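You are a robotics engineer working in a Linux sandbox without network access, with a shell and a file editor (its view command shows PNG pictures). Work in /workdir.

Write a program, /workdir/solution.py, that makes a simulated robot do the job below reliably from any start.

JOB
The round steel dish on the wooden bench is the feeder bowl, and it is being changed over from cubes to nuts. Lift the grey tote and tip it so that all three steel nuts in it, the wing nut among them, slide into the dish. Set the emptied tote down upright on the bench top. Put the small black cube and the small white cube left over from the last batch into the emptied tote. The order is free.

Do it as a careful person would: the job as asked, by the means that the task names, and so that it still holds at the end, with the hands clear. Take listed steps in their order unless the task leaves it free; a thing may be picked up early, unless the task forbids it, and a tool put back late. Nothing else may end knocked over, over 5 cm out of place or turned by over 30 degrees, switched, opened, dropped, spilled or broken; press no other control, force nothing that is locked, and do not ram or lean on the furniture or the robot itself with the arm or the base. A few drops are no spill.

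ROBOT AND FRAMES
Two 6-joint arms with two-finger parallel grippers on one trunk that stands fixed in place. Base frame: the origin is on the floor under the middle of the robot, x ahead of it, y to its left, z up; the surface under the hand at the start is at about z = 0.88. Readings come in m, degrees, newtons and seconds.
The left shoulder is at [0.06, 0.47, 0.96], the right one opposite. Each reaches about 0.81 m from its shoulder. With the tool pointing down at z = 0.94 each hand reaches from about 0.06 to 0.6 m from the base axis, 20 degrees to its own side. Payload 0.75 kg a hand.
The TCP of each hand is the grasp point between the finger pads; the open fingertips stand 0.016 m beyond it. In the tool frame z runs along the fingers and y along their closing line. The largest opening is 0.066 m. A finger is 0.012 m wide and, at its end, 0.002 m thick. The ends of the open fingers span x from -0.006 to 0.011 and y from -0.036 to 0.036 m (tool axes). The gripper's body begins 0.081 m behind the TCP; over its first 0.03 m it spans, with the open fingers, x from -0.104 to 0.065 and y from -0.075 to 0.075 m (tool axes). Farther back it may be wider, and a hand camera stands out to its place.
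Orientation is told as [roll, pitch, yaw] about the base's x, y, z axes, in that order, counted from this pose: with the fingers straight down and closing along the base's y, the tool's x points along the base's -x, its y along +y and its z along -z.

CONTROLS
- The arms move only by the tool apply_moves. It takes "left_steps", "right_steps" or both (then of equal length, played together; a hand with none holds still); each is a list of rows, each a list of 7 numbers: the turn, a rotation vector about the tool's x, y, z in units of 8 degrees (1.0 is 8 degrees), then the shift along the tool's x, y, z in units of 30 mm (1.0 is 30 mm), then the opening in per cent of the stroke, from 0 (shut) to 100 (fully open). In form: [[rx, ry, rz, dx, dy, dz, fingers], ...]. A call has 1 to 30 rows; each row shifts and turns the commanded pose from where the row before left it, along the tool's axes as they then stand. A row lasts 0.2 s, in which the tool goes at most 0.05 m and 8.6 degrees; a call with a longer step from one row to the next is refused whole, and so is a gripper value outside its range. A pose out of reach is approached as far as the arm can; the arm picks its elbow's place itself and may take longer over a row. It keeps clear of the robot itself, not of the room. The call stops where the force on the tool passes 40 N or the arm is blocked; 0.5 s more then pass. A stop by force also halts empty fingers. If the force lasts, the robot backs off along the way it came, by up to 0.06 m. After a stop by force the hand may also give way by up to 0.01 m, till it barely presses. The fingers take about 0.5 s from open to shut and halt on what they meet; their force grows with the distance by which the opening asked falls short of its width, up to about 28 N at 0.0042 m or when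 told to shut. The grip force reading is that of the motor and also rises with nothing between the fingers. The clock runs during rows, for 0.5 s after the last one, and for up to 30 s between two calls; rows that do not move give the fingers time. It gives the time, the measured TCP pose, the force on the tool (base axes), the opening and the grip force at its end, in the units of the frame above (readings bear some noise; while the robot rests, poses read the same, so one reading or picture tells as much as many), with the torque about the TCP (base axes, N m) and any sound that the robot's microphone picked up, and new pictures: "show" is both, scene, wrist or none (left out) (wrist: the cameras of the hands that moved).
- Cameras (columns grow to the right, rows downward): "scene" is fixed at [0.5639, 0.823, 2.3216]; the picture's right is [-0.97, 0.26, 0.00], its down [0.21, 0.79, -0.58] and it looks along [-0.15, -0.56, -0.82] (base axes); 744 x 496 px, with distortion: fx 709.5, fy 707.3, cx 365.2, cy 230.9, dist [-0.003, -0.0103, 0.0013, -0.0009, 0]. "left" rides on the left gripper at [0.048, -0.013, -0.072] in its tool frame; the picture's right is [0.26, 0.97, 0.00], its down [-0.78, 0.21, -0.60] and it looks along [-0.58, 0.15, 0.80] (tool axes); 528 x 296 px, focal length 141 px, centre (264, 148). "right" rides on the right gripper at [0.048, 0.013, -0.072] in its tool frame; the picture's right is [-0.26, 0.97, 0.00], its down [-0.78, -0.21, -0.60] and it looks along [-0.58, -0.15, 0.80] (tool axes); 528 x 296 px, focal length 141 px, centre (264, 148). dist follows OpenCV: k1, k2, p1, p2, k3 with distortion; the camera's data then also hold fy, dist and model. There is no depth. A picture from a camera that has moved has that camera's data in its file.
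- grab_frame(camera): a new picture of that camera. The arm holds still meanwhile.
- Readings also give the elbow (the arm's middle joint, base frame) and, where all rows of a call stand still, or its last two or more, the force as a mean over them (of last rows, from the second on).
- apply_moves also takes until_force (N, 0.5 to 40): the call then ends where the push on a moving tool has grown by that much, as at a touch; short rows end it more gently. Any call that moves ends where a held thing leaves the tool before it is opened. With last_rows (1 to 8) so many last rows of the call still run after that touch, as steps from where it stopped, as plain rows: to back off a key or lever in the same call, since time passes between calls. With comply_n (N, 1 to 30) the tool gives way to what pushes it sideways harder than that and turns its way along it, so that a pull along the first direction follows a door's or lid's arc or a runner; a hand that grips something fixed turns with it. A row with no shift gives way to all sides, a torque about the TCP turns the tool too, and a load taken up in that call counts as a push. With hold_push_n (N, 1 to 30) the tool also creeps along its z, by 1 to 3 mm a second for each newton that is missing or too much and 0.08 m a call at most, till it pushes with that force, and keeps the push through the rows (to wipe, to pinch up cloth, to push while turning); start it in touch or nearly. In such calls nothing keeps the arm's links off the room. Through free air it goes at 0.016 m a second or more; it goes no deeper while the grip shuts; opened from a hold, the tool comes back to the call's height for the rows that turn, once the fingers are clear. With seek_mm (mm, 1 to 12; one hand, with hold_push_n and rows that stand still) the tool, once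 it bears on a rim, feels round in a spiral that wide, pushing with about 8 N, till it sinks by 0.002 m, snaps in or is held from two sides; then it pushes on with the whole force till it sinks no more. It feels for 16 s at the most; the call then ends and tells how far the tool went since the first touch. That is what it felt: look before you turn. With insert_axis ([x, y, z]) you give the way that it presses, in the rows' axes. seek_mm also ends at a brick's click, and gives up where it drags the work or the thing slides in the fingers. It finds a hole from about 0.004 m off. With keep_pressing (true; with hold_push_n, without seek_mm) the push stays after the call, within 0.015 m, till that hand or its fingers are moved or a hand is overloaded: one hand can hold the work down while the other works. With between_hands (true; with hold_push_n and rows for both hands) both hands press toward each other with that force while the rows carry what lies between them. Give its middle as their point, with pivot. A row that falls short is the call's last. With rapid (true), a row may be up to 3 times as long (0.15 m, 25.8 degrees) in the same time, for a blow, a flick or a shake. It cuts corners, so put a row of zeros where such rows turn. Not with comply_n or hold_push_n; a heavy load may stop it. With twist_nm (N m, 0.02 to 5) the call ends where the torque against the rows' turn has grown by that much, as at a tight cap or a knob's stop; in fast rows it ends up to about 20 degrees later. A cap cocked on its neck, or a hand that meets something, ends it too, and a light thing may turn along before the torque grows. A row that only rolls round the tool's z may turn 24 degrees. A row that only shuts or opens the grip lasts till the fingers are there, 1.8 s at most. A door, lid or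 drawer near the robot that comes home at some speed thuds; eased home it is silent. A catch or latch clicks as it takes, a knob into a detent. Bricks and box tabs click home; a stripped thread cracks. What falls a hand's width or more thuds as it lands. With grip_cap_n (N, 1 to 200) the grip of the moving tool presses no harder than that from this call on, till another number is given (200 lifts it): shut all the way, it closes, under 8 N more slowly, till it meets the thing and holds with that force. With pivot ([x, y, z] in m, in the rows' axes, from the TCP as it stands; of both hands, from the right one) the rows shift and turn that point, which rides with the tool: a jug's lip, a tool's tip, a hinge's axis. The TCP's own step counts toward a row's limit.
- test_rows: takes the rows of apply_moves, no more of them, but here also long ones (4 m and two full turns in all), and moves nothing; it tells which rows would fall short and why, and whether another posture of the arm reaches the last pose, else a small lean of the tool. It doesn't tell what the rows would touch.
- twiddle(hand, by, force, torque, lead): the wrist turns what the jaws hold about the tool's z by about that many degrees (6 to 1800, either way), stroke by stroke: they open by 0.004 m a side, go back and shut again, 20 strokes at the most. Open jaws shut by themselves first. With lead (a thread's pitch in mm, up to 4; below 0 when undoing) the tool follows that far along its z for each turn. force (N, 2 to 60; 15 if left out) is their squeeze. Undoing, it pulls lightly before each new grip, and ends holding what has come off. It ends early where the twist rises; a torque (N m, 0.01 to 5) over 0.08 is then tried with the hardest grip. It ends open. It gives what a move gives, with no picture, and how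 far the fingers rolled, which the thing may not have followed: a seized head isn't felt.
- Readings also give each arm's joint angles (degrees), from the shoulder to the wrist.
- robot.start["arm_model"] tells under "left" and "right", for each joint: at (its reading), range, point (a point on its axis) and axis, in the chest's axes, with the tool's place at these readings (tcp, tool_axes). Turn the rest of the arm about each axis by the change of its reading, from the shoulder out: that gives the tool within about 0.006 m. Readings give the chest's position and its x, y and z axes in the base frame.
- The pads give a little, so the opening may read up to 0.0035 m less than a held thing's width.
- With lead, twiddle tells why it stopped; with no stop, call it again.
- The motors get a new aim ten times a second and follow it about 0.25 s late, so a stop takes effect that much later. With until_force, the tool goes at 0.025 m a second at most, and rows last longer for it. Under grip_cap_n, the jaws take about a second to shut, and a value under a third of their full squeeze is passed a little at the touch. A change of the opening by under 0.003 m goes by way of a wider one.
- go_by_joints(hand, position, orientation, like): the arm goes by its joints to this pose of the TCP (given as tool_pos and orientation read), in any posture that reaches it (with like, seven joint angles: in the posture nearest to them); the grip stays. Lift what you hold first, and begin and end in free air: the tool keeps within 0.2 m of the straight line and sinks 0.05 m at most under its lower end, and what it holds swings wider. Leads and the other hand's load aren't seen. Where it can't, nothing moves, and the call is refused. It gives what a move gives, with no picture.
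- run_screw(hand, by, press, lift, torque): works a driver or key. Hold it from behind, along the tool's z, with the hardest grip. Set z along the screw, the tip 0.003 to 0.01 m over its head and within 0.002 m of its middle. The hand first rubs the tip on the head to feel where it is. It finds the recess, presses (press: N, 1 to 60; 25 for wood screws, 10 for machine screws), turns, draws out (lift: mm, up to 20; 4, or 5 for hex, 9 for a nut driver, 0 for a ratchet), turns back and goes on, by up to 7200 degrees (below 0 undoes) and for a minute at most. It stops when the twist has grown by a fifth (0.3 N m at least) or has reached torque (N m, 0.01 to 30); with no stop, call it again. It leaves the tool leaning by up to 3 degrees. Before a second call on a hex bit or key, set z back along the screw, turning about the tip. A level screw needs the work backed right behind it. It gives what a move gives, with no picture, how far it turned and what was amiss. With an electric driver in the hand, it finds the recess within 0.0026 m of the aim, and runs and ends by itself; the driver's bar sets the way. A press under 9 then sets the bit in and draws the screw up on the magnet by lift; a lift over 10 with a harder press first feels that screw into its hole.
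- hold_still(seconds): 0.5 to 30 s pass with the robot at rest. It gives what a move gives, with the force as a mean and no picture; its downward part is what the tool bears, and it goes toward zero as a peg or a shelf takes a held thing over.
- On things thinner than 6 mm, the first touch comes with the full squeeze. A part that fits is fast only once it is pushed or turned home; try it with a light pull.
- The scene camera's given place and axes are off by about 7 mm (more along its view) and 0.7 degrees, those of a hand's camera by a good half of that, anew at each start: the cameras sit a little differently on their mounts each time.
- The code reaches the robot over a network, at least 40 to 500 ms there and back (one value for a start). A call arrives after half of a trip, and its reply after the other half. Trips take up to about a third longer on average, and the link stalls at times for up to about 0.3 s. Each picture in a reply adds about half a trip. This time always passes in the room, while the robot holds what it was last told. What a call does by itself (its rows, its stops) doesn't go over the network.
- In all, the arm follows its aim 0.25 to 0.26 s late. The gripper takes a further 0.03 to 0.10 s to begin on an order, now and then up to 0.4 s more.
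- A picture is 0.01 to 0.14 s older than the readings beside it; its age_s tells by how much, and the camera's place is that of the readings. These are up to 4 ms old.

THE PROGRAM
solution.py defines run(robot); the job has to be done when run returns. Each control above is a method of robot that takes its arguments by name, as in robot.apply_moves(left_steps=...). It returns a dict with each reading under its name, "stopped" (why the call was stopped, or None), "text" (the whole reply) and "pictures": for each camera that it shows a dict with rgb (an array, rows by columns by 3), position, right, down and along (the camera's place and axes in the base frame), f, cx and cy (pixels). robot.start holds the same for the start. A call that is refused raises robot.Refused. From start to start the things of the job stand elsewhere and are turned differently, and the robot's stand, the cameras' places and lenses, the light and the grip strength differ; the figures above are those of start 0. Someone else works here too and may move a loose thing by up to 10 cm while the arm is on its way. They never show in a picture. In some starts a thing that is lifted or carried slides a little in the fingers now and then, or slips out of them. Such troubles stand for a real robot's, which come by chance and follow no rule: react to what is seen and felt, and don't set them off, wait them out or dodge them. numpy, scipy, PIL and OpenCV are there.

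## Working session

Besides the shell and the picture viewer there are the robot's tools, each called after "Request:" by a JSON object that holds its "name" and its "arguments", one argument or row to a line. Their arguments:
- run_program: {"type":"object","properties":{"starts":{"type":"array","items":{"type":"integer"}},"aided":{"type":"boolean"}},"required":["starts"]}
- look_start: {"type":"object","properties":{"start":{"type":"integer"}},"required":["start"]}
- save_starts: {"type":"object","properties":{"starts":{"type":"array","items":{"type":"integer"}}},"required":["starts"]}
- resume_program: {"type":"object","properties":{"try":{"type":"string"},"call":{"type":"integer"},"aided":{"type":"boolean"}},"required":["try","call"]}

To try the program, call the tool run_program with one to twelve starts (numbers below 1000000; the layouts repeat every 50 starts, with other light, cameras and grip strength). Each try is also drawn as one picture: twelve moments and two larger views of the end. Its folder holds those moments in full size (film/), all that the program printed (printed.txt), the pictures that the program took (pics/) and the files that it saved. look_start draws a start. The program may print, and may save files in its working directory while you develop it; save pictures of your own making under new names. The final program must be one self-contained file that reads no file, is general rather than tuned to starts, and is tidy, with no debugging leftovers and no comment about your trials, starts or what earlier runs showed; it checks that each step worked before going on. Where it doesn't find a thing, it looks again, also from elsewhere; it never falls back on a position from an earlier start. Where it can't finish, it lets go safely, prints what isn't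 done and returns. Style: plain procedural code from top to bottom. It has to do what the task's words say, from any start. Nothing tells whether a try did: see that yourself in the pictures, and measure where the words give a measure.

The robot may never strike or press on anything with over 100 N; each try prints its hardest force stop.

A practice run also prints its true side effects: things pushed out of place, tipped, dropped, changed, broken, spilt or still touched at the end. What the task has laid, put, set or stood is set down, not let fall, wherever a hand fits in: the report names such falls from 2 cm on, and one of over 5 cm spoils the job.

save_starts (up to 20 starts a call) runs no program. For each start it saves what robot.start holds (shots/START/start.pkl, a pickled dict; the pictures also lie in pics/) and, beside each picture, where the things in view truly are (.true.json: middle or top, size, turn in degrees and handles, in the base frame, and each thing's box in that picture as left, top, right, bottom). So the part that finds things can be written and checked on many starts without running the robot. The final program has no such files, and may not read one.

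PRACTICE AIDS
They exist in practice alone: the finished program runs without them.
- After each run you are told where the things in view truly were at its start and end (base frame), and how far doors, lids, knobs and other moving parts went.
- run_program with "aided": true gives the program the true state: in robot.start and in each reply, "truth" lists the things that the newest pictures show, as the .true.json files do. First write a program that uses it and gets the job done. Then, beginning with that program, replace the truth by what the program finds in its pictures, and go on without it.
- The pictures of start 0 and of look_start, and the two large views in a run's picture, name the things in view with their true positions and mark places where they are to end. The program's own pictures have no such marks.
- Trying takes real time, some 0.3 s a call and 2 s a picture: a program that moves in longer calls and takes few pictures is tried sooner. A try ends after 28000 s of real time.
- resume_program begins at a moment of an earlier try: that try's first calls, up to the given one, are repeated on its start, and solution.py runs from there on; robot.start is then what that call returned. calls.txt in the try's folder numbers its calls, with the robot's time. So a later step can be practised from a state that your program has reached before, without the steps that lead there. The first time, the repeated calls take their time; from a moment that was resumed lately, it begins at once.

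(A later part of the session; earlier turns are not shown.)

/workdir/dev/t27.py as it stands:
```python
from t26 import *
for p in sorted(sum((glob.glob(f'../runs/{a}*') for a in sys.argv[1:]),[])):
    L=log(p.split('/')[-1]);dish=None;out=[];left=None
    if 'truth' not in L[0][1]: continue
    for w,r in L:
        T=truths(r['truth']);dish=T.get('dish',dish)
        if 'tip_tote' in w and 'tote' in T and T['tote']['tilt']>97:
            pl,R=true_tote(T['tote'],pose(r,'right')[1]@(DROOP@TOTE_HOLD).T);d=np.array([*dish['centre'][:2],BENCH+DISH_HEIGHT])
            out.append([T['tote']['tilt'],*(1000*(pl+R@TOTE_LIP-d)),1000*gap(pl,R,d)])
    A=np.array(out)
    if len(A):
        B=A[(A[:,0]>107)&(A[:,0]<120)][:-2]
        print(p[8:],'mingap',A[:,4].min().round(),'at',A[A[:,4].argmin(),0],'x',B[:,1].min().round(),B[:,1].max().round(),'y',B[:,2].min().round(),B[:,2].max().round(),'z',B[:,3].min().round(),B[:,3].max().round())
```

Request:
{"name": "run_program", "arguments": {
  "starts": [304,305,308,336,344],
  "aided": true
}}

```text
start 304: the program ran to its end; ended at 270 s after 190 calls; force stops 0; side effects: none; picture: runs/018_start304/film.png
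truly, at the start (base frame, m): grey tote middle [0.47, 0.05, 0.94], turned -90.0 degrees; steel parts dish middle [0.526, -0.203, 0.901], turned -172.0 degrees; nut middle [0.47, 0.05, 0.888], turned -90.0 degrees; wing nut middle [0.5, 0.025, 0.894], turned -90.0 degrees; nut middle [0.47, 0.0, 0.888], turned -90.0 degrees; side bench top top [0.588, -0.07, 0.88], turned -90.0 degrees; cube middle [0.324, -0.214, 0.892], turned 138.0 degrees; cube middle [0.42, 0.302, 0.892], turned -44.0 degrees; pen middle [0.368, 0.794, 0.961], turned -93.0 degrees; pen middle [0.368, 0.836, 0.961], turned -88.0 degrees; cube middle [0.276, 0.796, 0.897], turned -89.0 degrees; spray bottle trigger middle [0.732, 0.402, 1.105], turned to -0.0 degrees (shut 0.0, open 20.0)
truly, at the end (base frame, m): grey tote middle [0.388, 0.041, 0.94], turned -90.0 degrees; steel parts dish middle [0.526, -0.203, 0.901], turned -172.0 degrees; nut middle [0.502, -0.234, 0.901], turned 179.0 degrees; wing nut middle [0.49, -0.22, 0.899], turned 168.0 degrees; nut middle [0.532, -0.249, 0.902], turned -149.0 degrees; side bench top top [0.588, -0.07, 0.88], turned -90.0 degrees; cube middle [0.391, 0.094, 0.896], turned -91.0 degrees; cube middle [0.386, 0.033, 0.896], turned -91.0 degrees
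truly, parts that move: spray bottle trigger turns from 0 (shut) to 20 (open) degrees: -0 at the start, -0 to -0 on the way, -0 at the end; left side bench drawer slides from 0 (shut) to 385 (open) mm: 0 at the start, 0 to 0 on the way, 0 at the end; second socket switch turns from -7 (shut) to 7 (open) degrees: 7 at the start, 7 to 7 on the way, 7 at the end; socket switch turns from -7 (shut) to 7 (open) degrees: -7 at the start, -7 to -7 on the way, -7 at the end; right side bench drawer slides from 0 (shut) to 385 (open) mm: 0 at the start, 0 to 0 on the way, 0 at the end
Done: tote emptied and set down
Done: nuts seen in the dish and none beside it
Done: black cube put into the tote
Done: white cube put into the tote
Done: hands clear

start 305: the program ran to its end; ended at 224 s after 161 calls; force stops 0; side effects: none; picture: runs/018_start305/film.png
truly, at the start (base frame, m): grey tote middle [0.42, 0.0, 0.94], turned -90.0 degrees; steel parts dish middle [0.557, -0.284, 0.901], turned 78.0 degrees; nut middle [0.42, 0.0, 0.888], turned -90.0 degrees; wing nut middle [0.45, -0.025, 0.894], turned -90.0 degrees; nut middle [0.42, -0.05, 0.888], turned -90.0 degrees; side bench top top [0.538, -0.12, 0.88], turned -90.0 degrees; cube middle [0.342, -0.282, 0.892], turned 20.0 degrees; cube middle [0.382, 0.274, 0.892], turned -96.0 degrees; pen middle [0.318, 0.744, 0.961], turned -93.0 degrees; pen middle [0.318, 0.786, 0.961], turned -88.0 degrees; cube middle [0.226, 0.746, 0.897], turned -89.0 degrees; spray bottle trigger middle [0.682, 0.352, 1.105], turned to -0.0 degrees (shut 0.0, open 20.0); worn pen middle [0.318, 0.828, 0.961], turned -96.0 degrees; lid middle [0.7, -0.32, 1.09], turned -90.0 degrees; cube middle [0.226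, 0.788, 0.897], turned -91.0 degrees; microfibre cloth middle [0.433, -0.463, 0.883], its own corners [[0.286, -0.33, 0.883], [0.297, -0.59, 0.883], [0.563, -0.586, 0.883], [0.552, -0.33, 0.885]], 100% lying open
truly, at the end (base frame, m): grey tote middle [0.413, 0.018, 0.94], turned -91.0 degrees; steel parts dish middle [0.557, -0.284, 0.901], turned 78.0 degrees; nut middle [0.559, -0.335, 0.898], turned 91.0 degrees; wing nut middle [0.517, -0.261, 0.899], turned -111.0 degrees; nut middle [0.568, -0.269, 0.902], turned -14.0 degrees; side bench top top [0.538, -0.12, 0.88], turned -90.0 degrees; cube middle [0.412, 0.061, 0.896], turned 0.0 degrees; cube middle [0.421, -0.028, 0.896], turned -88.0 degrees
truly, parts that move: spray bottle trigger turns from 0 (shut) to 20 (open) degrees: -0 at the start, -0 to -0 on the way, -0 at the end; second socket switch turns from -7 (shut) to 7 (open) degrees: 7 at the start, 7 to 7 on the way, 7 at the end; socket switch turns from -7 (shut) to 7 (open) degrees: -7 at the start, -7 to -7 on the way, -7 at the end
Done: tote emptied and set down
Done: nuts seen in the dish and none beside it
Done: black cube put into the tote
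Done: white cube put into the tote
Done: hands clear

start 308: the program ran to its end; ended at 268 s after 186 calls; force stops 0; side effects: none; picture: runs/018_start308/film.png
truly, at the start (base frame, m): grey tote middle [0.42, 0.0, 0.94], turned -90.0 degrees; steel parts dish middle [0.548, -0.297, 0.903], turned 117.0 degrees; nut middle [0.42, 0.0, 0.888], turned -90.0 degrees; wing nut middle [0.45, -0.025, 0.894], turned -90.0 degrees; nut middle [0.42, -0.05, 0.888], turned -90.0 degrees; side bench top top [0.538, -0.12, 0.88], turned -90.0 degrees; cube middle [0.258, -0.203, 0.892], turned -74.0 degrees; cube middle [0.454, 0.18, 0.892], turned -23.0 degrees; pen middle [0.318, 0.744, 0.961], turned -93.0 degrees; pen middle [0.318, 0.786, 0.961], turned -88.0 degrees; cube middle [0.226, 0.746, 0.897], turned -89.0 degrees; spray bottle trigger middle [0.682, 0.352, 1.105], turned to -0.0 degrees (shut 0.0, open 20.0); worn pen middle [0.318, 0.828, 0.961], turned -96.0 degrees; lid middle [0.7, -0.32, 1.09], turned -90.0 degrees; microfibre cloth middle [0.433, -0.463, 0.883], its own corners [[0.286, -0.33, 0.883], [0.297, -0.59, 0.883], [0.563, -0.586, 0.883], [0.552, -0.327, 0.881]], 100% lying open; cube middle [0.226, 0.788, 0.897], turned -91.0 degrees
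truly, at the end (base frame, m): grey tote middle [0.423, -0.018, 0.94], turned -93.0 degrees; steel parts dish middle [0.548, -0.297, 0.903], turned 117.0 degrees; nut middle [0.515, -0.271, 0.903], turned -46.0 degrees; wing nut middle [0.542, -0.314, 0.906], turned -161.0 degrees; nut middle [0.565, -0.276, 0.899], turned 91.0 degrees; cube middle [0.432, 0.023, 0.896], turned -5.0 degrees; cube middle [0.42, -0.062, 0.896], turned -2.0 degrees
truly, parts that move: spray bottle trigger turns from 0 (shut) to 20 (open) degrees: -0 at the start, -0 to -0 on the way, -0 at the end; right side bench drawer slides from 0 (shut) to 385 (open) mm: 0 at the start, 0 to 0 on the way, 0 at the end; second socket switch turns from -7 (shut) to 7 (open) degrees: 7 at the start, 7 to 7 on the way, 7 at the end; left side bench drawer slides from 0 (shut) to 385 (open) mm: 0 at the start, 0 to 0 on the way, 0 at the end; socket switch turns from -7 (shut) to 7 (open) degrees: -7 at the start, -7 to -7 on the way, -7 at the end
Setback: the white cube slipped.
Done: tote emptied and set down
Done: nuts seen in the dish and none beside it
Done: black cube put into the tote
Done: white cube put into the tote
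Done: hands clear

start 336: the program ran to its end; ended at 378 s after 221 calls; force stops 0; side effects: none; picture: runs/018_start336/film.png
truly, at the start (base frame, m): grey tote middle [0.47, 0.05, 0.94], turned -90.0 degrees; steel parts dish middle [0.604, -0.207, 0.901], turned 176.0 degrees; nut middle [0.47, 0.05, 0.888], turned -90.0 degrees; wing nut middle [0.5, 0.025, 0.894], turned -90.0 degrees; nut middle [0.47, 0.0, 0.888], turned -90.0 degrees; cube middle [0.351, -0.178, 0.892], turned 118.0 degrees; cube middle [0.464, 0.252, 0.892], turned 23.0 degrees; microfibre cloth middle [0.483, -0.413, 0.883], its own corners [[0.336, -0.28, 0.883], [0.347, -0.54, 0.883], [0.613, -0.536, 0.883], [0.602, -0.277, 0.886]], 100% lying open; pen middle [0.368, 0.794, 0.961], turned -93.0 degrees; pen middle [0.368, 0.836, 0.961], turned -88.0 degrees; cube middle [0.276, 0.796, 0.897], turned -89.0 degrees; spray bottle trigger middle [0.732, 0.402, 1.105], turned to -0.0 degrees (shut 0.0, open 20.0)
truly, at the end (base frame, m): grey tote middle [0.416, 0.03, 0.94], turned -92.0 degrees; steel parts dish middle [0.61, -0.218, 0.901], turned 173.0 degrees; nut middle [0.613, -0.265, 0.902], turned 73.0 degrees; wing nut middle [0.565, -0.225, 0.9], turned 81.0 degrees; nut middle [0.597, -0.189, 0.898], turned -14.0 degrees; cube middle [0.416, 0.044, 0.896], turned -178.0 degrees; cube middle [0.416, -0.019, 0.896], turned -1.0 degrees
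truly, parts that move: spray bottle trigger turns from 0 (shut) to 20 (open) degrees: -0 at the start, -0 to -0 on the way, -0 at the end; left side bench drawer slides from 0 (shut) to 385 (open) mm: 0 at the start, 0 to 0 on the way, 0 at the end; right side bench drawer slides from 0 (shut) to 385 (open) mm: 0 at the start, 0 to 0 on the way, 0 at the end; second socket switch turns from -7 (shut) to 7 (open) degrees: 7 at the start, 7 to 7 on the way, 7 at the end; socket switch turns from -7 (shut) to 7 (open) degrees: -7 at the start, -7 to -7 on the way, -7 at the end
Setback: the tote is not standing where it should.
Setback: the tote had to be moved first.
Setback: the tote had to be moved first.
Done: tote emptied and set down
Done: nuts seen in the dish and none beside it
Done: black cube put into the tote
Done: white cube put into the tote
Done: hands clear

start 344: the program ran to its end; ended at 270 s after 180 calls; force stops 0; side effects: none; picture: runs/018_start344/film.png
truly, at the start (base frame, m): grey tote middle [0.47, 0.05, 0.94], turned -90.0 degrees; steel parts dish middle [0.59, -0.236, 0.901], turned -144.0 degrees; nut middle [0.47, 0.05, 0.888], turned -90.0 degrees; wing nut middle [0.5, 0.025, 0.894], turned -90.0 degrees; nut middle [0.47, 0.0, 0.888], turned -90.0 degrees; side bench top top [0.588, -0.07, 0.88], turned -90.0 degrees; cube middle [0.366, -0.177, 0.892], turned 23.0 degrees; cube middle [0.51, 0.253, 0.892], turned -94.0 degrees
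truly, at the end (base frame, m): grey tote middle [0.404, 0.018, 0.94], turned -91.0 degrees; steel parts dish middle [0.59, -0.236, 0.901], turned -144.0 degrees; nut middle [0.566, -0.264, 0.902], turned 68.0 degrees; wing nut middle [0.547, -0.256, 0.899], turned 123.0 degrees; nut middle [0.58, -0.203, 0.898], turned -3.0 degrees; side bench top top [0.588, -0.07, 0.88], turned -90.0 degrees; cube middle [0.396, -0.055, 0.896], turned -74.0 degrees; cube middle [0.396, 0.029, 0.896], turned -92.0 degrees
truly, parts that move: second socket switch turns from -7 (shut) to 7 (open) degrees: 7 at the start, 7 to 7 on the way, 7 at the end; spray bottle trigger turns from 0 (shut) to 20 (open) degrees: -0 at the start, -0 to -0 on the way, -0 at the end; right side bench drawer slides from 0 (shut) to 385 (open) mm: 0 at the start, 0 to 0 on the way, 0 at the end; socket switch turns from -7 (shut) to 7 (open) degrees: -7 at the start, -7 to -7 on the way, -7 at the end
Setback: the tote is not standing where it should.
Setback: the tote had to be moved first.
Setback: the black cube slipped.
Done: tote emptied and set down
Done: nuts seen in the dish and none beside it
Done: black cube put into the tote
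Done: white cube put into the tote
Done: hands clear
```

```bash
cd /workdir/dev && python3 sm.py 018 | cut -c1-170; python3 t27.py 018; grep -E "!!|free|pick|put|slide|search tote scene|search black" ../runs/018_start336/out.txt | tail -32 | cut -c1-110; grep -A8 injected ../runs/018_start305/out.txt | cut -c1-140
```

```text
== 018_start304 glint [0.031] clutter [1562.0] nov [0.052] dish 0.67
   !! 21.3 take_tote left hand out of reach, approached as far as the arm can: row 1 (row 1: the arm can't take that pose from this posture; short by 0.0
   !! shoved
   lip 109:[ 6 30  9] 118:[ 4 21  8] nuts [(39, 0.901), (39, 0.899), (46, 0.902)]
== 018_start305 glint [0.071] clutter [1986.0] nov [0.024] dish 0.44
   !! injected 67.8 tip_tote
   lip 105:[ 7 25  2] 116:[ 6 27  8] nuts [(51, 0.898), (46, 0.899), (18, 0.902)]
== 018_start308 glint [0.038] clutter [1750.0] nov [0.042] dish 0.55
   !! 200.4 stow_cube/stow_cube/close_in weak grip left 0.1 0.0395 [0.4514, 0.1816, 0.9324]
   !! injected 200.4 stow_cube/stow_cube/close_in
   !! 203.1 let_go weak grip left 15.6 0.0 [0.4539, 0.1794, 1.0659]
   lip 105:[ 9 20 14] 115:[14 22 14] 126:[ 9 23  9] nuts [(42, 0.903), (18, 0.906), (27, 0.899)]
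== 018_start336 glint [0.053, 0.054] clutter [2117.0, 2091.0] nov [0.022] dish 0.58
   !! shoved
   lip 104:[ 2 13  0] 116:[ 4 16 10] 126:[ 5 15  7] nuts [(47, 0.902), (46, 0.9), (31, 0.898)]
== 018_start344 glint [0.046, 0.06] clutter [1881.0, 1802.0] nov [0.022] dish 0.64
   !! 217.8 stow_cube/stow_cube/close_in heard: thud
   !! 217.8 stow_cube/stow_cube/close_in weak grip right 0.1 0.0393 [0.4004, -0.0231, 1.0348]
   !! injected 217.8 stow_cube/stow_cube/close_in
   !!SETBACK in move the black cube slipped
   lip 105:[4 9 9] 116:[ 9 14  8] 127:[ 5 13  8] nuts [(36, 0.902), (47, 0.899), (34, 0.898)]
018_start304 mingap 20.0 at 101.0 x 3.0 6.0 y 17.0 30.0 z 5.0 22.0
018_start305 mingap 13.0 at 105.0 x 6.0 6.0 y 25.0 27.0 z 4.0 8.0
018_start308 mingap 21.0 at 126.0 x 12.0 14.0 y 21.0 23.0 z 12.0 21.0
018_start336 mingap 13.0 at 103.0 x 4.0 5.0 y 16.0 22.0 z 6.0 11.0
018_start344 mingap 14.0 at 111.0 x 6.0 10.0 y 15.0 18.0 z 3.0 22.0
    free [-0.067 -0.016  0.   ]
    search black cube scene [0.8  0.42 0.38] [ 0.351 -0.191  0.879] [ 0  0 27]
    free [-0.067 -0.016  0.   ]
    search tote scene [0.54 0.52 0.24] [0.474 0.011 0.883] [0 0 0]
    search black cube scene [0.79 0.42 0.37] [ 0.352 -0.192  0.879] [ 0  0 27]
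    search tote scene [0.54 0.54 0.54] [0.477 0.009 0.881] [0 0 0]
    search black cube scene [0.78 0.42 0.33] [ 0.351 -0.192  0.879] [ 0  0 27]
!! shoved
    search tote scene [0.59 0.59 0.59] [ 0.506 -0.021  0.884] [-1  0  0]
    search black cube scene [0.79 0.42 0.4 ] [ 0.351 -0.191  0.879] [ 0  0 27]
    pick right [ 0.492 -0.087 -0.866] True
    put (array([-0.   ,  0.019,  0.029]), array([ 0.   ,  0.574, -0.819]))
    search black cube wrist [0.85 0.23] [ 0.355 -0.196  0.862] [-2 -1 29]
    search black cube wrist [0.84 0.84 0.79] [ 0.361 -0.194  0.869] [-4  1 29]
    put (array([-0.   ,  0.019,  0.029]), array([ 0.   ,  0.574, -0.819]))
    search black cube wrist [0.72 0.25 0.19] [ 0.487 -0.005  0.879] [0 0 9]
    search tote scene [0.57 0.57 0.57] [ 0.5   -0.023  0.883] [0 0 1]
    search black cube scene [0.69 0.41 0.36] [ 0.501 -0.012  0.881] [0 0 7]
    pick left [-0.    -0.342 -0.94 ] True
    put None
    free [-0.067  0.027  0.   ]
    search tote scene [0.58 0.58 0.58] [0.44  0.004 0.883] [0 0 0]
    search black cube scene [0.75 0.42 0.41] [0.439 0.016 0.88 ] [0 0 7]
    pick left [ 0.112 -0.633 -0.766] False
    put (array([-0.   , -0.039,  0.029]), array([ 0.   , -0.574, -0.819]))
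    free [-0.026  0.02   0.   ]
    free [-0.026  0.02   0.   ]
    search tote scene [0.62 0.62 0.62] [0.419 0.014 0.878] [-1  0 -2]
    search black cube scene [0.74 0.42 0.41] [0.416 0.032 0.881] [ 0  0 -1]
    pick left [-0.    -0.5   -0.866] True
    put (array([-0.   , -0.039,  0.029]), array([ 0.   , -0.574, -0.819]))
    put (array([-0.   , -0.039,  0.029]), array([ 0.   , -0.574, -0.819]))
!! injected 67.8 tip_tote
71.4 tip_tote r [ 0.516 -0.242  1.155] err [0 0 0] lead [-8 -1 23] F 17 w 0.0039 q [ 11   0 109 108  45   6]
    held True [0.442 0.481] [37 15 48] [11  8 10]
    dish 0.46 [0 0 0]
77.4 tip_tote r [ 0.51  -0.269  1.154] err [-1  0  0] lead [1 0 4] F 4 w 0.0039 q [  5   3 111 115  61  -2]
    held True [0.448 0.447] [37 11 53] [11  7 10]
    dish 0.44 [-1 -4 -1]
79.9 tip_tote r [ 0.505 -0.288  1.154] err [0 0 0] lead [0 0 4] F 2 w 0.0039 q [  2   4 114 118  68  -5]
    held True [0.404 0.404] [37  9 57] [10  7  9]
```

```bash
cd /workdir/dev; wc -l src/*; cat src/a_head.py src/b_vision.py
```

```text
   87 src/a_head.py
  279 src/b_vision.py
  281 src/c_motion.py
  402 src/d_job.py
   78 src/z_debug.py
 1127 total
"""Tip the nuts from the tote into the dish, set the tote down and put both cubes in it.

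Things are found by fitting their outlines to the pictures. The right hand
carries the tote by its near wall and pours over one corner, while the left
hand's camera watches that corner and the dish. A pose is a pair of a place
and a frame (a rotation matrix); angles are in degrees.
"""
import itertools

import cv2
import numpy as np
from scipy.spatial.transform import Rotation

X, Y, Z = np.eye(3)
DOWN = np.diag([-1.0, 1.0, -1.0])
BENCH = 0.88
WORK_AREA = np.array([0.2, -0.5]), np.array([0.72, 0.46])
CUBES = ("black cube", "white cube")

# The things, each measured from the middle of its foot.
TOTE_HALF, TOTE_HEIGHT, TOTE_FLOOR, TOTE_FLANGE = np.array([0.1, 0.15]), 0.12, 0.004, 0.013
TOTE_GRIP = np.array([-0.09, 0.0, 0.08])
TOTE_LIP = np.array([0.087, 0.137, 0.12])
DISH_RADIUS, DISH_HEIGHT = 0.074, 0.039
CUBE_HALF = 0.0121
NUT_CLUTTER = 600

# The robot.
SIDE = {"left": 1, "right": -1}
UPPER_ARM, FOREARM, HAND = np.array([0.06, 0, 0.3]), 0.3, 0.2
JOINTS_LOW = np.array([-170, -60, 30, -170, 10, -170])
JOINTS_HIGH = np.array([170, 67, 168, 170, 123, 170])
FAST, EASY, SLOW = 1.0, 0.55, 0.3
ATTEMPTS = 7
TRAVEL_HEIGHT = BENCH + 0.19
LIFTING_REACH, NEAREST_STAND = 0.56, 0.395
GOOD_WIDTH = {"tote": (0.002, 0.0105), "black cube": (0.017, 0.037), "white cube": (0.017, 0.037)}

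STATE = {}
THINGS = {}


class Setback(Exception):
    """A step did not work out and has to be made safe and begun again."""


# ---------------------------------------------------------------- geometry

def turn(vector):
    """Rotation matrix of a rotation vector."""
    return Rotation.from_rotvec(np.radians(vector)).as_matrix()


def turn_vector(frame):
    return np.degrees(Rotation.from_matrix(frame).as_rotvec())


def heading(vector):
    return np.degrees(np.arctan2(vector[1], vector[0]))


def length(vector):
    return np.linalg.norm(vector, axis=-1)


def ramp(value, zero, one):
    return np.clip((value - zero) / (one - zero), 0, 1)


def box_points(low, high, step=0.012):
    spans = [np.linspace(a, b, int(np.ceil(abs(b - a) / step)) + 1) for a, b in zip(low, high)]
    return np.stack(np.meshgrid(*spans), -1).reshape(-1, 3)


def pointing(yaw, lean):
    """The frame of a hand that leans from straight down toward a compass direction."""
    return turn(yaw * Z) @ turn(-lean * Y) @ DOWN


def tipped(direction, tilt, skew):
    """The frame of the tote tipped toward a compass direction, skewed so that one corner is lowest."""
    return turn(direction * Z) @ turn(tilt * Y) @ turn(-skew * Z)


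def righting(frame):
    """The small turn that would stand a frame upright."""
    return turn(np.degrees(np.cross(frame[:, 2], Z)))


# ---------------------------------------------------------------- shapes
# A shape is a table of edge points: place, direction, the normals of the two
# faces that meet there, and the weight where both faces show. The origin of
# a thing is the middle of its foot.

def edge_point(place, first, second, crease):
    along = np.cross(first, second)
    return np.r_[place, along / length(along), first, second, crease]


def ring(half_x, half_y, radius, z, step, arc_points):
    """Places and outward normals along a level rectangle with round corners."""
    points = []
    for quarter in range(4):
        frame = turn(90 * quarter * Z)
        out, side = (half_y, half_x) if quarter % 2 else (half_x, half_y)
        count = int(round(2 * (side - radius) / step))
        for i in range(count):
            points.append((frame @ [out, (side - radius) * ((2 * i + 1) / count - 1), z], frame @ X))
        for i in range(arc_points):
            normal = turn(90 * (i + 0.5) / arc_points * Z) @ X
            points.append((frame @ ([out - radius, side - radius, z] + radius * normal), frame @ normal))
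    return points


def tote_shape():
    rows = [edge_point(p, Z, n, 0.2) for p, n in ring(0.0995, 0.1495, 0.022, 0.1175, 0.024, 2)]
    rows += [edge_point(p, n, n - 0.2 * Z, 0.7) for p, n in ring(0.0995, 0.1495, 0.022, 0.1093, 0.024, 2)]
    rows += [np.r_[p, np.cross(Z, n), Z, Z, 0.6] for p, n in ring(0.087, 0.137, 0.01, 0.1175, 0.024, 0)]
    rows += [edge_point(p, n - 0.11 * Z, -Z, 0.4) for p, n in ring(0.0893, 0.1395, 0.0145, 0.002, 0.024, 0)]
    rows += [edge_point(p, turn(-15 * Z) @ n - 0.01 / (0.11 - z) * Z, turn(15 * Z) @ n - 0.01 / (0.11 - z) * Z, 0)
             for z in (0.015, 0.04, 0.065) for p, n in ring(0.0895, 0.14, 0.0145, z, 1, 3)]
    rows += [edge_point(p, -n, Z, 0.6) for p, n in ring(0.0865, 0.1365, 0.01, 0.008, 0.024, 0)]
    return np.float32(rows)


def dish_shape():
    return np.float32([edge_point(p, Z, 0.01 * n - Z, 1)
                       for p, n in ring(DISH_RADIUS, DISH_RADIUS, DISH_RADIUS, DISH_HEIGHT, 1, 12)])


def cube_shape():
    faces = [X, Y, Z, -X, -Y, -Z]
    return np.float32([edge_point(CUBE_HALF * (Z + a + b + along * np.cross(a, b)), a, b, 0.3)
                       for i, a in enumerate(faces) for b in faces[:i] if a @ b == 0
                       for along in (-0.7, -0.35, 0, 0.35, 0.7)])


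SHAPE = {"tote": tote_shape(), "dish": dish_shape(), "black cube": cube_shape(), "white cube": cube_shape()}
ENOUGH_IN_SIGHT = {"tote": 0.4, "dish": 0.6, "black cube": 0.75, "white cube": 0.75}
LEAST_MERIT = {"near a guess": {"tote": 0.345, "dish": 0.38, "black cube": 0.455, "white cube": 0.455},
               "scene": {"tote": 0.38, "dish": 0.42, "black cube": 0.6, "white cube": 0.5},
               "hand": {"tote": 0.48, "dish": 0.5, "black cube": 0.58, "white cube": 0.57}}


# ---------------------------------------------------------------- pictures

def project(view, points):
    """Columns and rows of points given in the base frame."""
    local = (points - view["position"]) @ view["axes"]
    return local[..., :2] / np.maximum(local[..., 2:], 1e-3) * view["f"] + view["centre"]


def silhouette(view, name, place, frame):
    return cv2.convexHull(np.int32(project(view, place + SHAPE[name][:, :3] @ frame.T)))


def colour_planes(rgb):
    """Log brightness, red against blue, and green against both."""
    red, green, blue = np.log(cv2.GaussianBlur(np.float32(rgb), (0, 0), 0.7) + 6).transpose(2, 0, 1)
    return np.dstack([(red + green + blue) / 3, red - blue, green - (red + blue) / 2])


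def wood_colour(rgb):
    """The bench's colour in this camera: the large patch that is warmer than the room."""
    pixels = colour_planes(rgb).reshape(-1, 3)
    pixels = pixels[pixels[:, 0] > np.percentile(pixels[:, 0], 40)]
    warmth = pixels[:, 1] - np.percentile(pixels[:, 1], 30)
    return np.median(pixels[(warmth > 0.2) & (warmth < 0.5)], axis=0)


def past_fingers(view, place, frame, opening):
    """1 where a hand's camera sees past its own fingers and a cube between them."""
    sections = ((0.016, (-0.008, 0.013), (-0.002, 0.006)), (-0.035, (-0.025, 0.018), (0.001, 0.042)),
                (-0.065, (-0.04, 0.015), (0.003, 0.055)))
    mask = np.ones(view["size"], np.float32)
    for side in (-1, 1):
        corners = np.array([[x, side * (opening / 2 + y), z] for z, xs, ys in sections for x in xs for y in ys])
        cv2.fillConvexPoly(mask, cv2.convexHull(np.int32(project(view, place + corners @ frame.T))), 0)
    if 0.017 < opening < 0.034:
        corners = np.array(list(itertools.product((-0.015, 0.019), (-0.014, 0.014), (-0.008, 0.024))))
        cv2.fillConvexPoly(mask, cv2.convexHull(np.int32(project(view, place + corners @ frame.T))), 0)
    return mask


def edge_distances(rgb, wooden):
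    """Distance to the nearest edge for each of 16 edge directions, stacked one below the other."""
    rgb = np.float32(rgb)
    level = cv2.GaussianBlur(rgb.mean(axis=2), (0, 0), 5) + 25
    planes = cv2.GaussianBlur(rgb, (0, 0), 0.9) @ np.float32([[0.33, 0.8], [0.33, 0], [0.33, -0.8]])
    slopes = (cv2.Sobel(planes, cv2.CV_32F, 1, 0) + 1j * cv2.Sobel(planes, cv2.CV_32F, 0, 1)) / 8
    grain = cv2.erode(np.float32(wooden), np.ones((5, 5)))
    slope = np.sqrt((slopes ** 2).sum(axis=2)) / level * (1 - 0.6 * grain)
    edges = cv2.Canny(np.int16(4000 * slope.real), np.int16(4000 * slope.imag), 60, 120, L2gradient=True) > 0
    facing = np.angle(slope) / np.pi * 16
    alike = [edges & (abs((facing - k + 8) % 16 - 8) < 1.7) for k in range(16)]
    return np.vstack([np.minimum(cv2.distanceTransform(np.uint8(~mask), cv2.DIST_L2, 5), 999) for mask in alike])


def make_view(picture, wood, fingers=None):
    """Prepare a picture for fitting: where each thing's colour is, and where the edges are."""
    rgb, f, cx, cy = (picture[key] for key in ("rgb", "f", "cx", "cy"))
    if "dist" in picture:
        lens, ideal = (np.array([[f, 0, cx], [0, fy, cy], [0, 0, 1]]) for fy in (picture["fy"], f))
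        rgb = cv2.undistort(rgb, lens, np.array(picture["dist"], float), None, ideal)
    view = {"position": np.array(picture["position"]), "f": float(f), "centre": (float(cx), float(cy)),
            "axes": np.column_stack([picture[key] for key in ("right", "down", "along")]),
            "size": rgb.shape[:2], "on hand": bool(fingers)}
    view["open"] = past_fingers(view, *fingers) if fingers else np.ones(view["size"], np.float32)
    planes = colour_planes(rgb) - wood
    light, cool, green = planes[..., 0], planes[..., 1] / -0.33, planes[..., 2]
    wooden = (abs(cool) < 0.25) & (abs(green) < 0.05) & (light > -0.7)
    if wooden.mean() > 0.01:
        light = light - float(np.percentile(light[wooden], 65))
    plain = ramp(cool, 2.0, 1.6) * ramp(abs(green), 0.2, 0.12)
    grey = plain * ramp(cool + 0.6 * np.maximum(0, -0.3 - light), 0.2, 0.5)
    view["colour"], view["light"] = planes, light
    view["tote"] = grey * ramp(light, -1.7, -1.3) * ramp(light, 0.5, 0.25)
    view["dish"] = grey * ramp(light, -1.4, -1.0)
    sheen = 0.7 * grey * ramp(light, -0.1, -0.35)
    view["black cube"] = np.maximum(plain * ramp(cool, -0.5, 0) * ramp(light, -0.5, -0.85), sheen * view["on hand"])
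    view["white cube"] = grey * ramp(light, -0.55, -0.3)
    view["edges"] = edge_distances(rgb, wooden)
    return view


# ---------------------------------------------------------------- fitting

def sample(image, columns, rows):
    return cv2.remap(image, columns, rows, cv2.INTER_LINEAR)


def past_rim(eye, floor):
    """By how much the sight lines to points on the tote's floor clear its rim, all in the tote's own axes."""
    share = TOTE_HEIGHT / np.maximum(eye[..., 2:], TOTE_HEIGHT)
    return (TOTE_LIP - abs(floor + share * (eye - floor)))[..., :2].min(axis=-1)


def agreement(view, name, places, frames, blur):
    """For each pose: how well the thing's outline fits the picture, and how much of it is in sight."""
    shape = SHAPE[name]
    to_camera = np.float32(view["axes"].T @ frames)
    eye = np.float32(np.einsum("nji,nj->ni", frames, view["position"] - places))
    x, y, z = (to_camera @ shape[:, :3].T - to_camera @ eye[..., None]).transpose(1, 0, 2)
    dx, dy, dz = (to_camera @ shape[:, 3:6].T).transpose(1, 0, 2)
    scale = view["f"] / np.maximum(z, 1e-3)
    u, v = x * scale + view["centre"][0], y * scale + view["centre"][1]
    across_u, across_v = dy * z - y * dz, x * dz - dx * z
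    first, second = (np.float32(eye @ n.T > (n * shape[:, :3]).sum(axis=1)) for n in (shape[:, 6:9], shape[:, 9:12]))
    in_sight = sample(view["open"], u, v)
    weight = abs(first - second) + first * second * shape[:, 12]
    if name == "tote":
        inner = (abs(shape[:, :2]) < TOTE_LIP[:2]).all(axis=1)
        weight[:, inner] *= past_rim(eye[:, None], shape[inner, :3]) > 0
    shown, outline = weight * in_sight, abs(first - second) * in_sight

    facing = np.round(np.arctan2(across_v, across_u) * (16 / np.pi)) % 16
    on_edge = 1 / (1 + (sample(view["edges"], u, v + facing * view["size"][0]) / blur) ** 2)
    edge_fit = (shown * on_edge).sum(axis=1) / (shown.sum(axis=1) + 1)

    step = (second - first) * (1 + blur) / (np.hypot(across_u, across_v) + 1e-9)
    within, beyond = (u - step * across_u, v - step * across_v), (u + step * across_u, v + step * across_v)
    inside, outside = sample(view[name], *within), sample(view[name], *beyond)
    if name in CUBES and view["on hand"]:
        lighter = sample(view["light"], *within) - sample(view["light"], *beyond)
        outside *= ramp(lighter if name == "white cube" else -lighter, 0.35, 0.05)
    colour_fit = (outline * inside * (1 - 0.6 * outside)).sum(axis=1) / (outline.sum(axis=1) + 1)
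    return edge_fit * (0.25 + 0.75 * colour_fit), shown.sum(axis=1) / (weight.sum(axis=1) + 1e-6)


def refine(view, name, pose, pivot, spread, tries):
    """Evolve the pose that fits best near a guess; gives the pose and its merit, from 0 to 1.

    The seven unknowns are a shift, a spin about the thing's own axis and a
    turn about the pivot; spread holds the likely size of each.
    """
    dice = np.random.default_rng(0)
    genes = dice.normal(size=(tries, 7)) * dice.uniform(0.3, 1.3, (tries, 1))
    widest = np.clip(0.6 * spread[0] * view["f"] / length(pose[0] - view["position"]), 2, 8)
    for blur in np.r_[np.geomspace(widest, 1.2, 22), [1.2] * 6]:
        change = genes * spread
        swing = turn(change[:, 4:])
        places = pivot + np.einsum("nij,nj->ni", swing, pose[0] + change[:, :3] - pivot)
        frames = swing @ pose[1] @ turn(np.outer(change[:, 3], Z))
        fit, in_sight = agreement(view, name, places, frames, float(blur))
        merit = fit * ramp(in_sight, 0, ENOUGH_IN_SIGHT[name])
        order = np.argsort(0.004 * (genes ** 2).sum(axis=1) - merit * in_sight ** 0.25)[:50]
        a, b, c = genes[dice.choice(order, (3, 250))]
        genes = np.vstack([genes[order], a + 0.6 * (b - c) + dice.normal(size=a.shape) * 0.01 * blur])
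    return (places[order[0]], frames[order[0]]), merit[order[0]]


def search(view, name, low, high, yaws):
    """The best few matches, with their merits, for a thing that stands upright within a patch of the bench."""
    step = {"tote": 0.018, "dish": 0.008}.get(name, 0.005)
    columns, rows = np.meshgrid(np.arange(low[0], high[0], step), np.arange(low[1], high[1], step))
    grid = np.column_stack([columns.ravel(), rows.ravel(), np.full(rows.size, BENCH)])
    blur = float(np.clip(0.5 * step * view["f"] / np.median(length(grid - view["position"])), 1.5, 7))
    scores = np.zeros((len(yaws), len(grid)))
    for i, yaw in enumerate(yaws):
        fit, in_sight = agreement(view, name, grid, np.tile(turn(yaw * Z), (len(grid), 1, 1)), blur)
        scores[i] = fit * ramp(in_sight, 0, ENOUGH_IN_SIGHT[name])
    sway = 3 if view["on hand"] else 1
    spread = [step, step, 0.004 * sway, 6 if name == "tote" else 20, sway, sway, 0]
    matches = []
    while len(matches) < 3 and (not matches or scores.max() > 0.1):
        i, j = np.unravel_index(scores.argmax(), scores.shape)
        scores[:, length(grid - grid[j]) < 0.03] = 0
        matches.append(refine(view, name, (grid[j], turn(yaws[i] * Z)), grid[j], spread, 600))
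    return sorted(matches, key=lambda match: -match[1])


def spot(view, name, guess=None, radius=0.05):
    """The pose of a thing on the bench, near a guess or anywhere in the work area, or None."""
    low, high = (guess[0] - radius, guess[0] + radius) if guess else WORK_AREA
    near_yaw = heading(guess[1][:, 0]) if guess else 0
    if name == "tote":
        yaws = near_yaw + np.array([-6, 0, 6]) if guess else np.arange(-90, 90, 10)
    else:
        yaws = [0] if name == "dish" else [0, 22, 45, 67]
    period = 180 if name == "tote" else 90
    least = LEAST_MERIT["near a guess" if guess else "hand" if view["on hand"] else "scene"][name]
    for (place, frame), merit in search(view, name, low, high, yaws):
        frame = frame @ turn(period * np.round((near_yaw - heading(frame[:, 0])) / period) * Z)
        if guess:
            aligned = name != "tote" or length(turn_vector(frame @ guess[1].T)) < 13
            merit *= aligned and length((place - guess[0])[:2]) < 1.2 * radius
        if merit > least:
            return place, frame
    return None


def shades(view, image, points):
    """An image's values where a view shows some points."""
    columns, rows = np.float32(project(view, points)).T
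    return sample(image, np.atleast_2d(columns), np.atleast_2d(rows)).T


def glint(view, place, frame):
    """How far the brightest speck on the tote's floor stands out. Nuts sparkle; plain faces and straight edges don't."""
    lines = np.ones((1, 7)), np.ones((7, 1)), np.eye(7), np.eye(7)[::-1]
    sparkle = np.min([cv2.morphologyEx(view["light"], cv2.MORPH_TOPHAT, np.uint8(line)) for line in lines], axis=0)
    floor = box_points([-0.08, -0.13, 0.009], [0.08, 0.13, 0.009], 0.002)
    floor = floor[past_rim((view["position"] - place) @ frame, floor) > 0.008]
    return shades(view, sparkle * cv2.erode(view["open"], np.ones((9, 9))), place + floor @ frame.T).max()


def clutter(view, place, frame):
    """The area, in square millimetres, over which things in the dish break its round shading."""
    x, y = np.meshgrid(*[np.arange(-70, 71) / 1000] * 2)
    inside = place + np.dstack([x, y, np.full_like(x, 0.02)]) @ frame.T
    slope_y, slope_x = np.gradient(cv2.GaussianBlur(shades(view, view["light"], inside), (0, 0), 1))
    radius = np.hypot(x, y) + 1e-6
    around = np.minimum(abs(slope_x * y - slope_y * x) / radius, 0.06) * (radius < 0.057)
    return (cv2.GaussianBlur(around, (0, 0), 3) > 0.022).sum()


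def novelty(before, after):
    """How far anything stands out that has turned up on the bench around the dish, between two mapped views."""
    change = cv2.GaussianBlur(after["colour"] - before["colour"], (0, 0), 1.2)
    change = length(change - cv2.GaussianBlur(change, (0, 0), 4))
    for name, pose in [*before["map"].items(), *after["map"].items()]:
        outline = silhouette(after, name, *pose)
        cv2.fillConvexPoly(change, outline, 0)
        cv2.polylines(change, [outline], True, 0, 18 if name == "tote" else 10)
    bench = after["map"]["dish"][0] + box_points([-0.2, -0.2, 0], [0.2, 0.2, 0], 0.003)
    return shades(after, change, bench[bench[:, 0] > WORK_AREA[0][0] + 0.1]).max()
```

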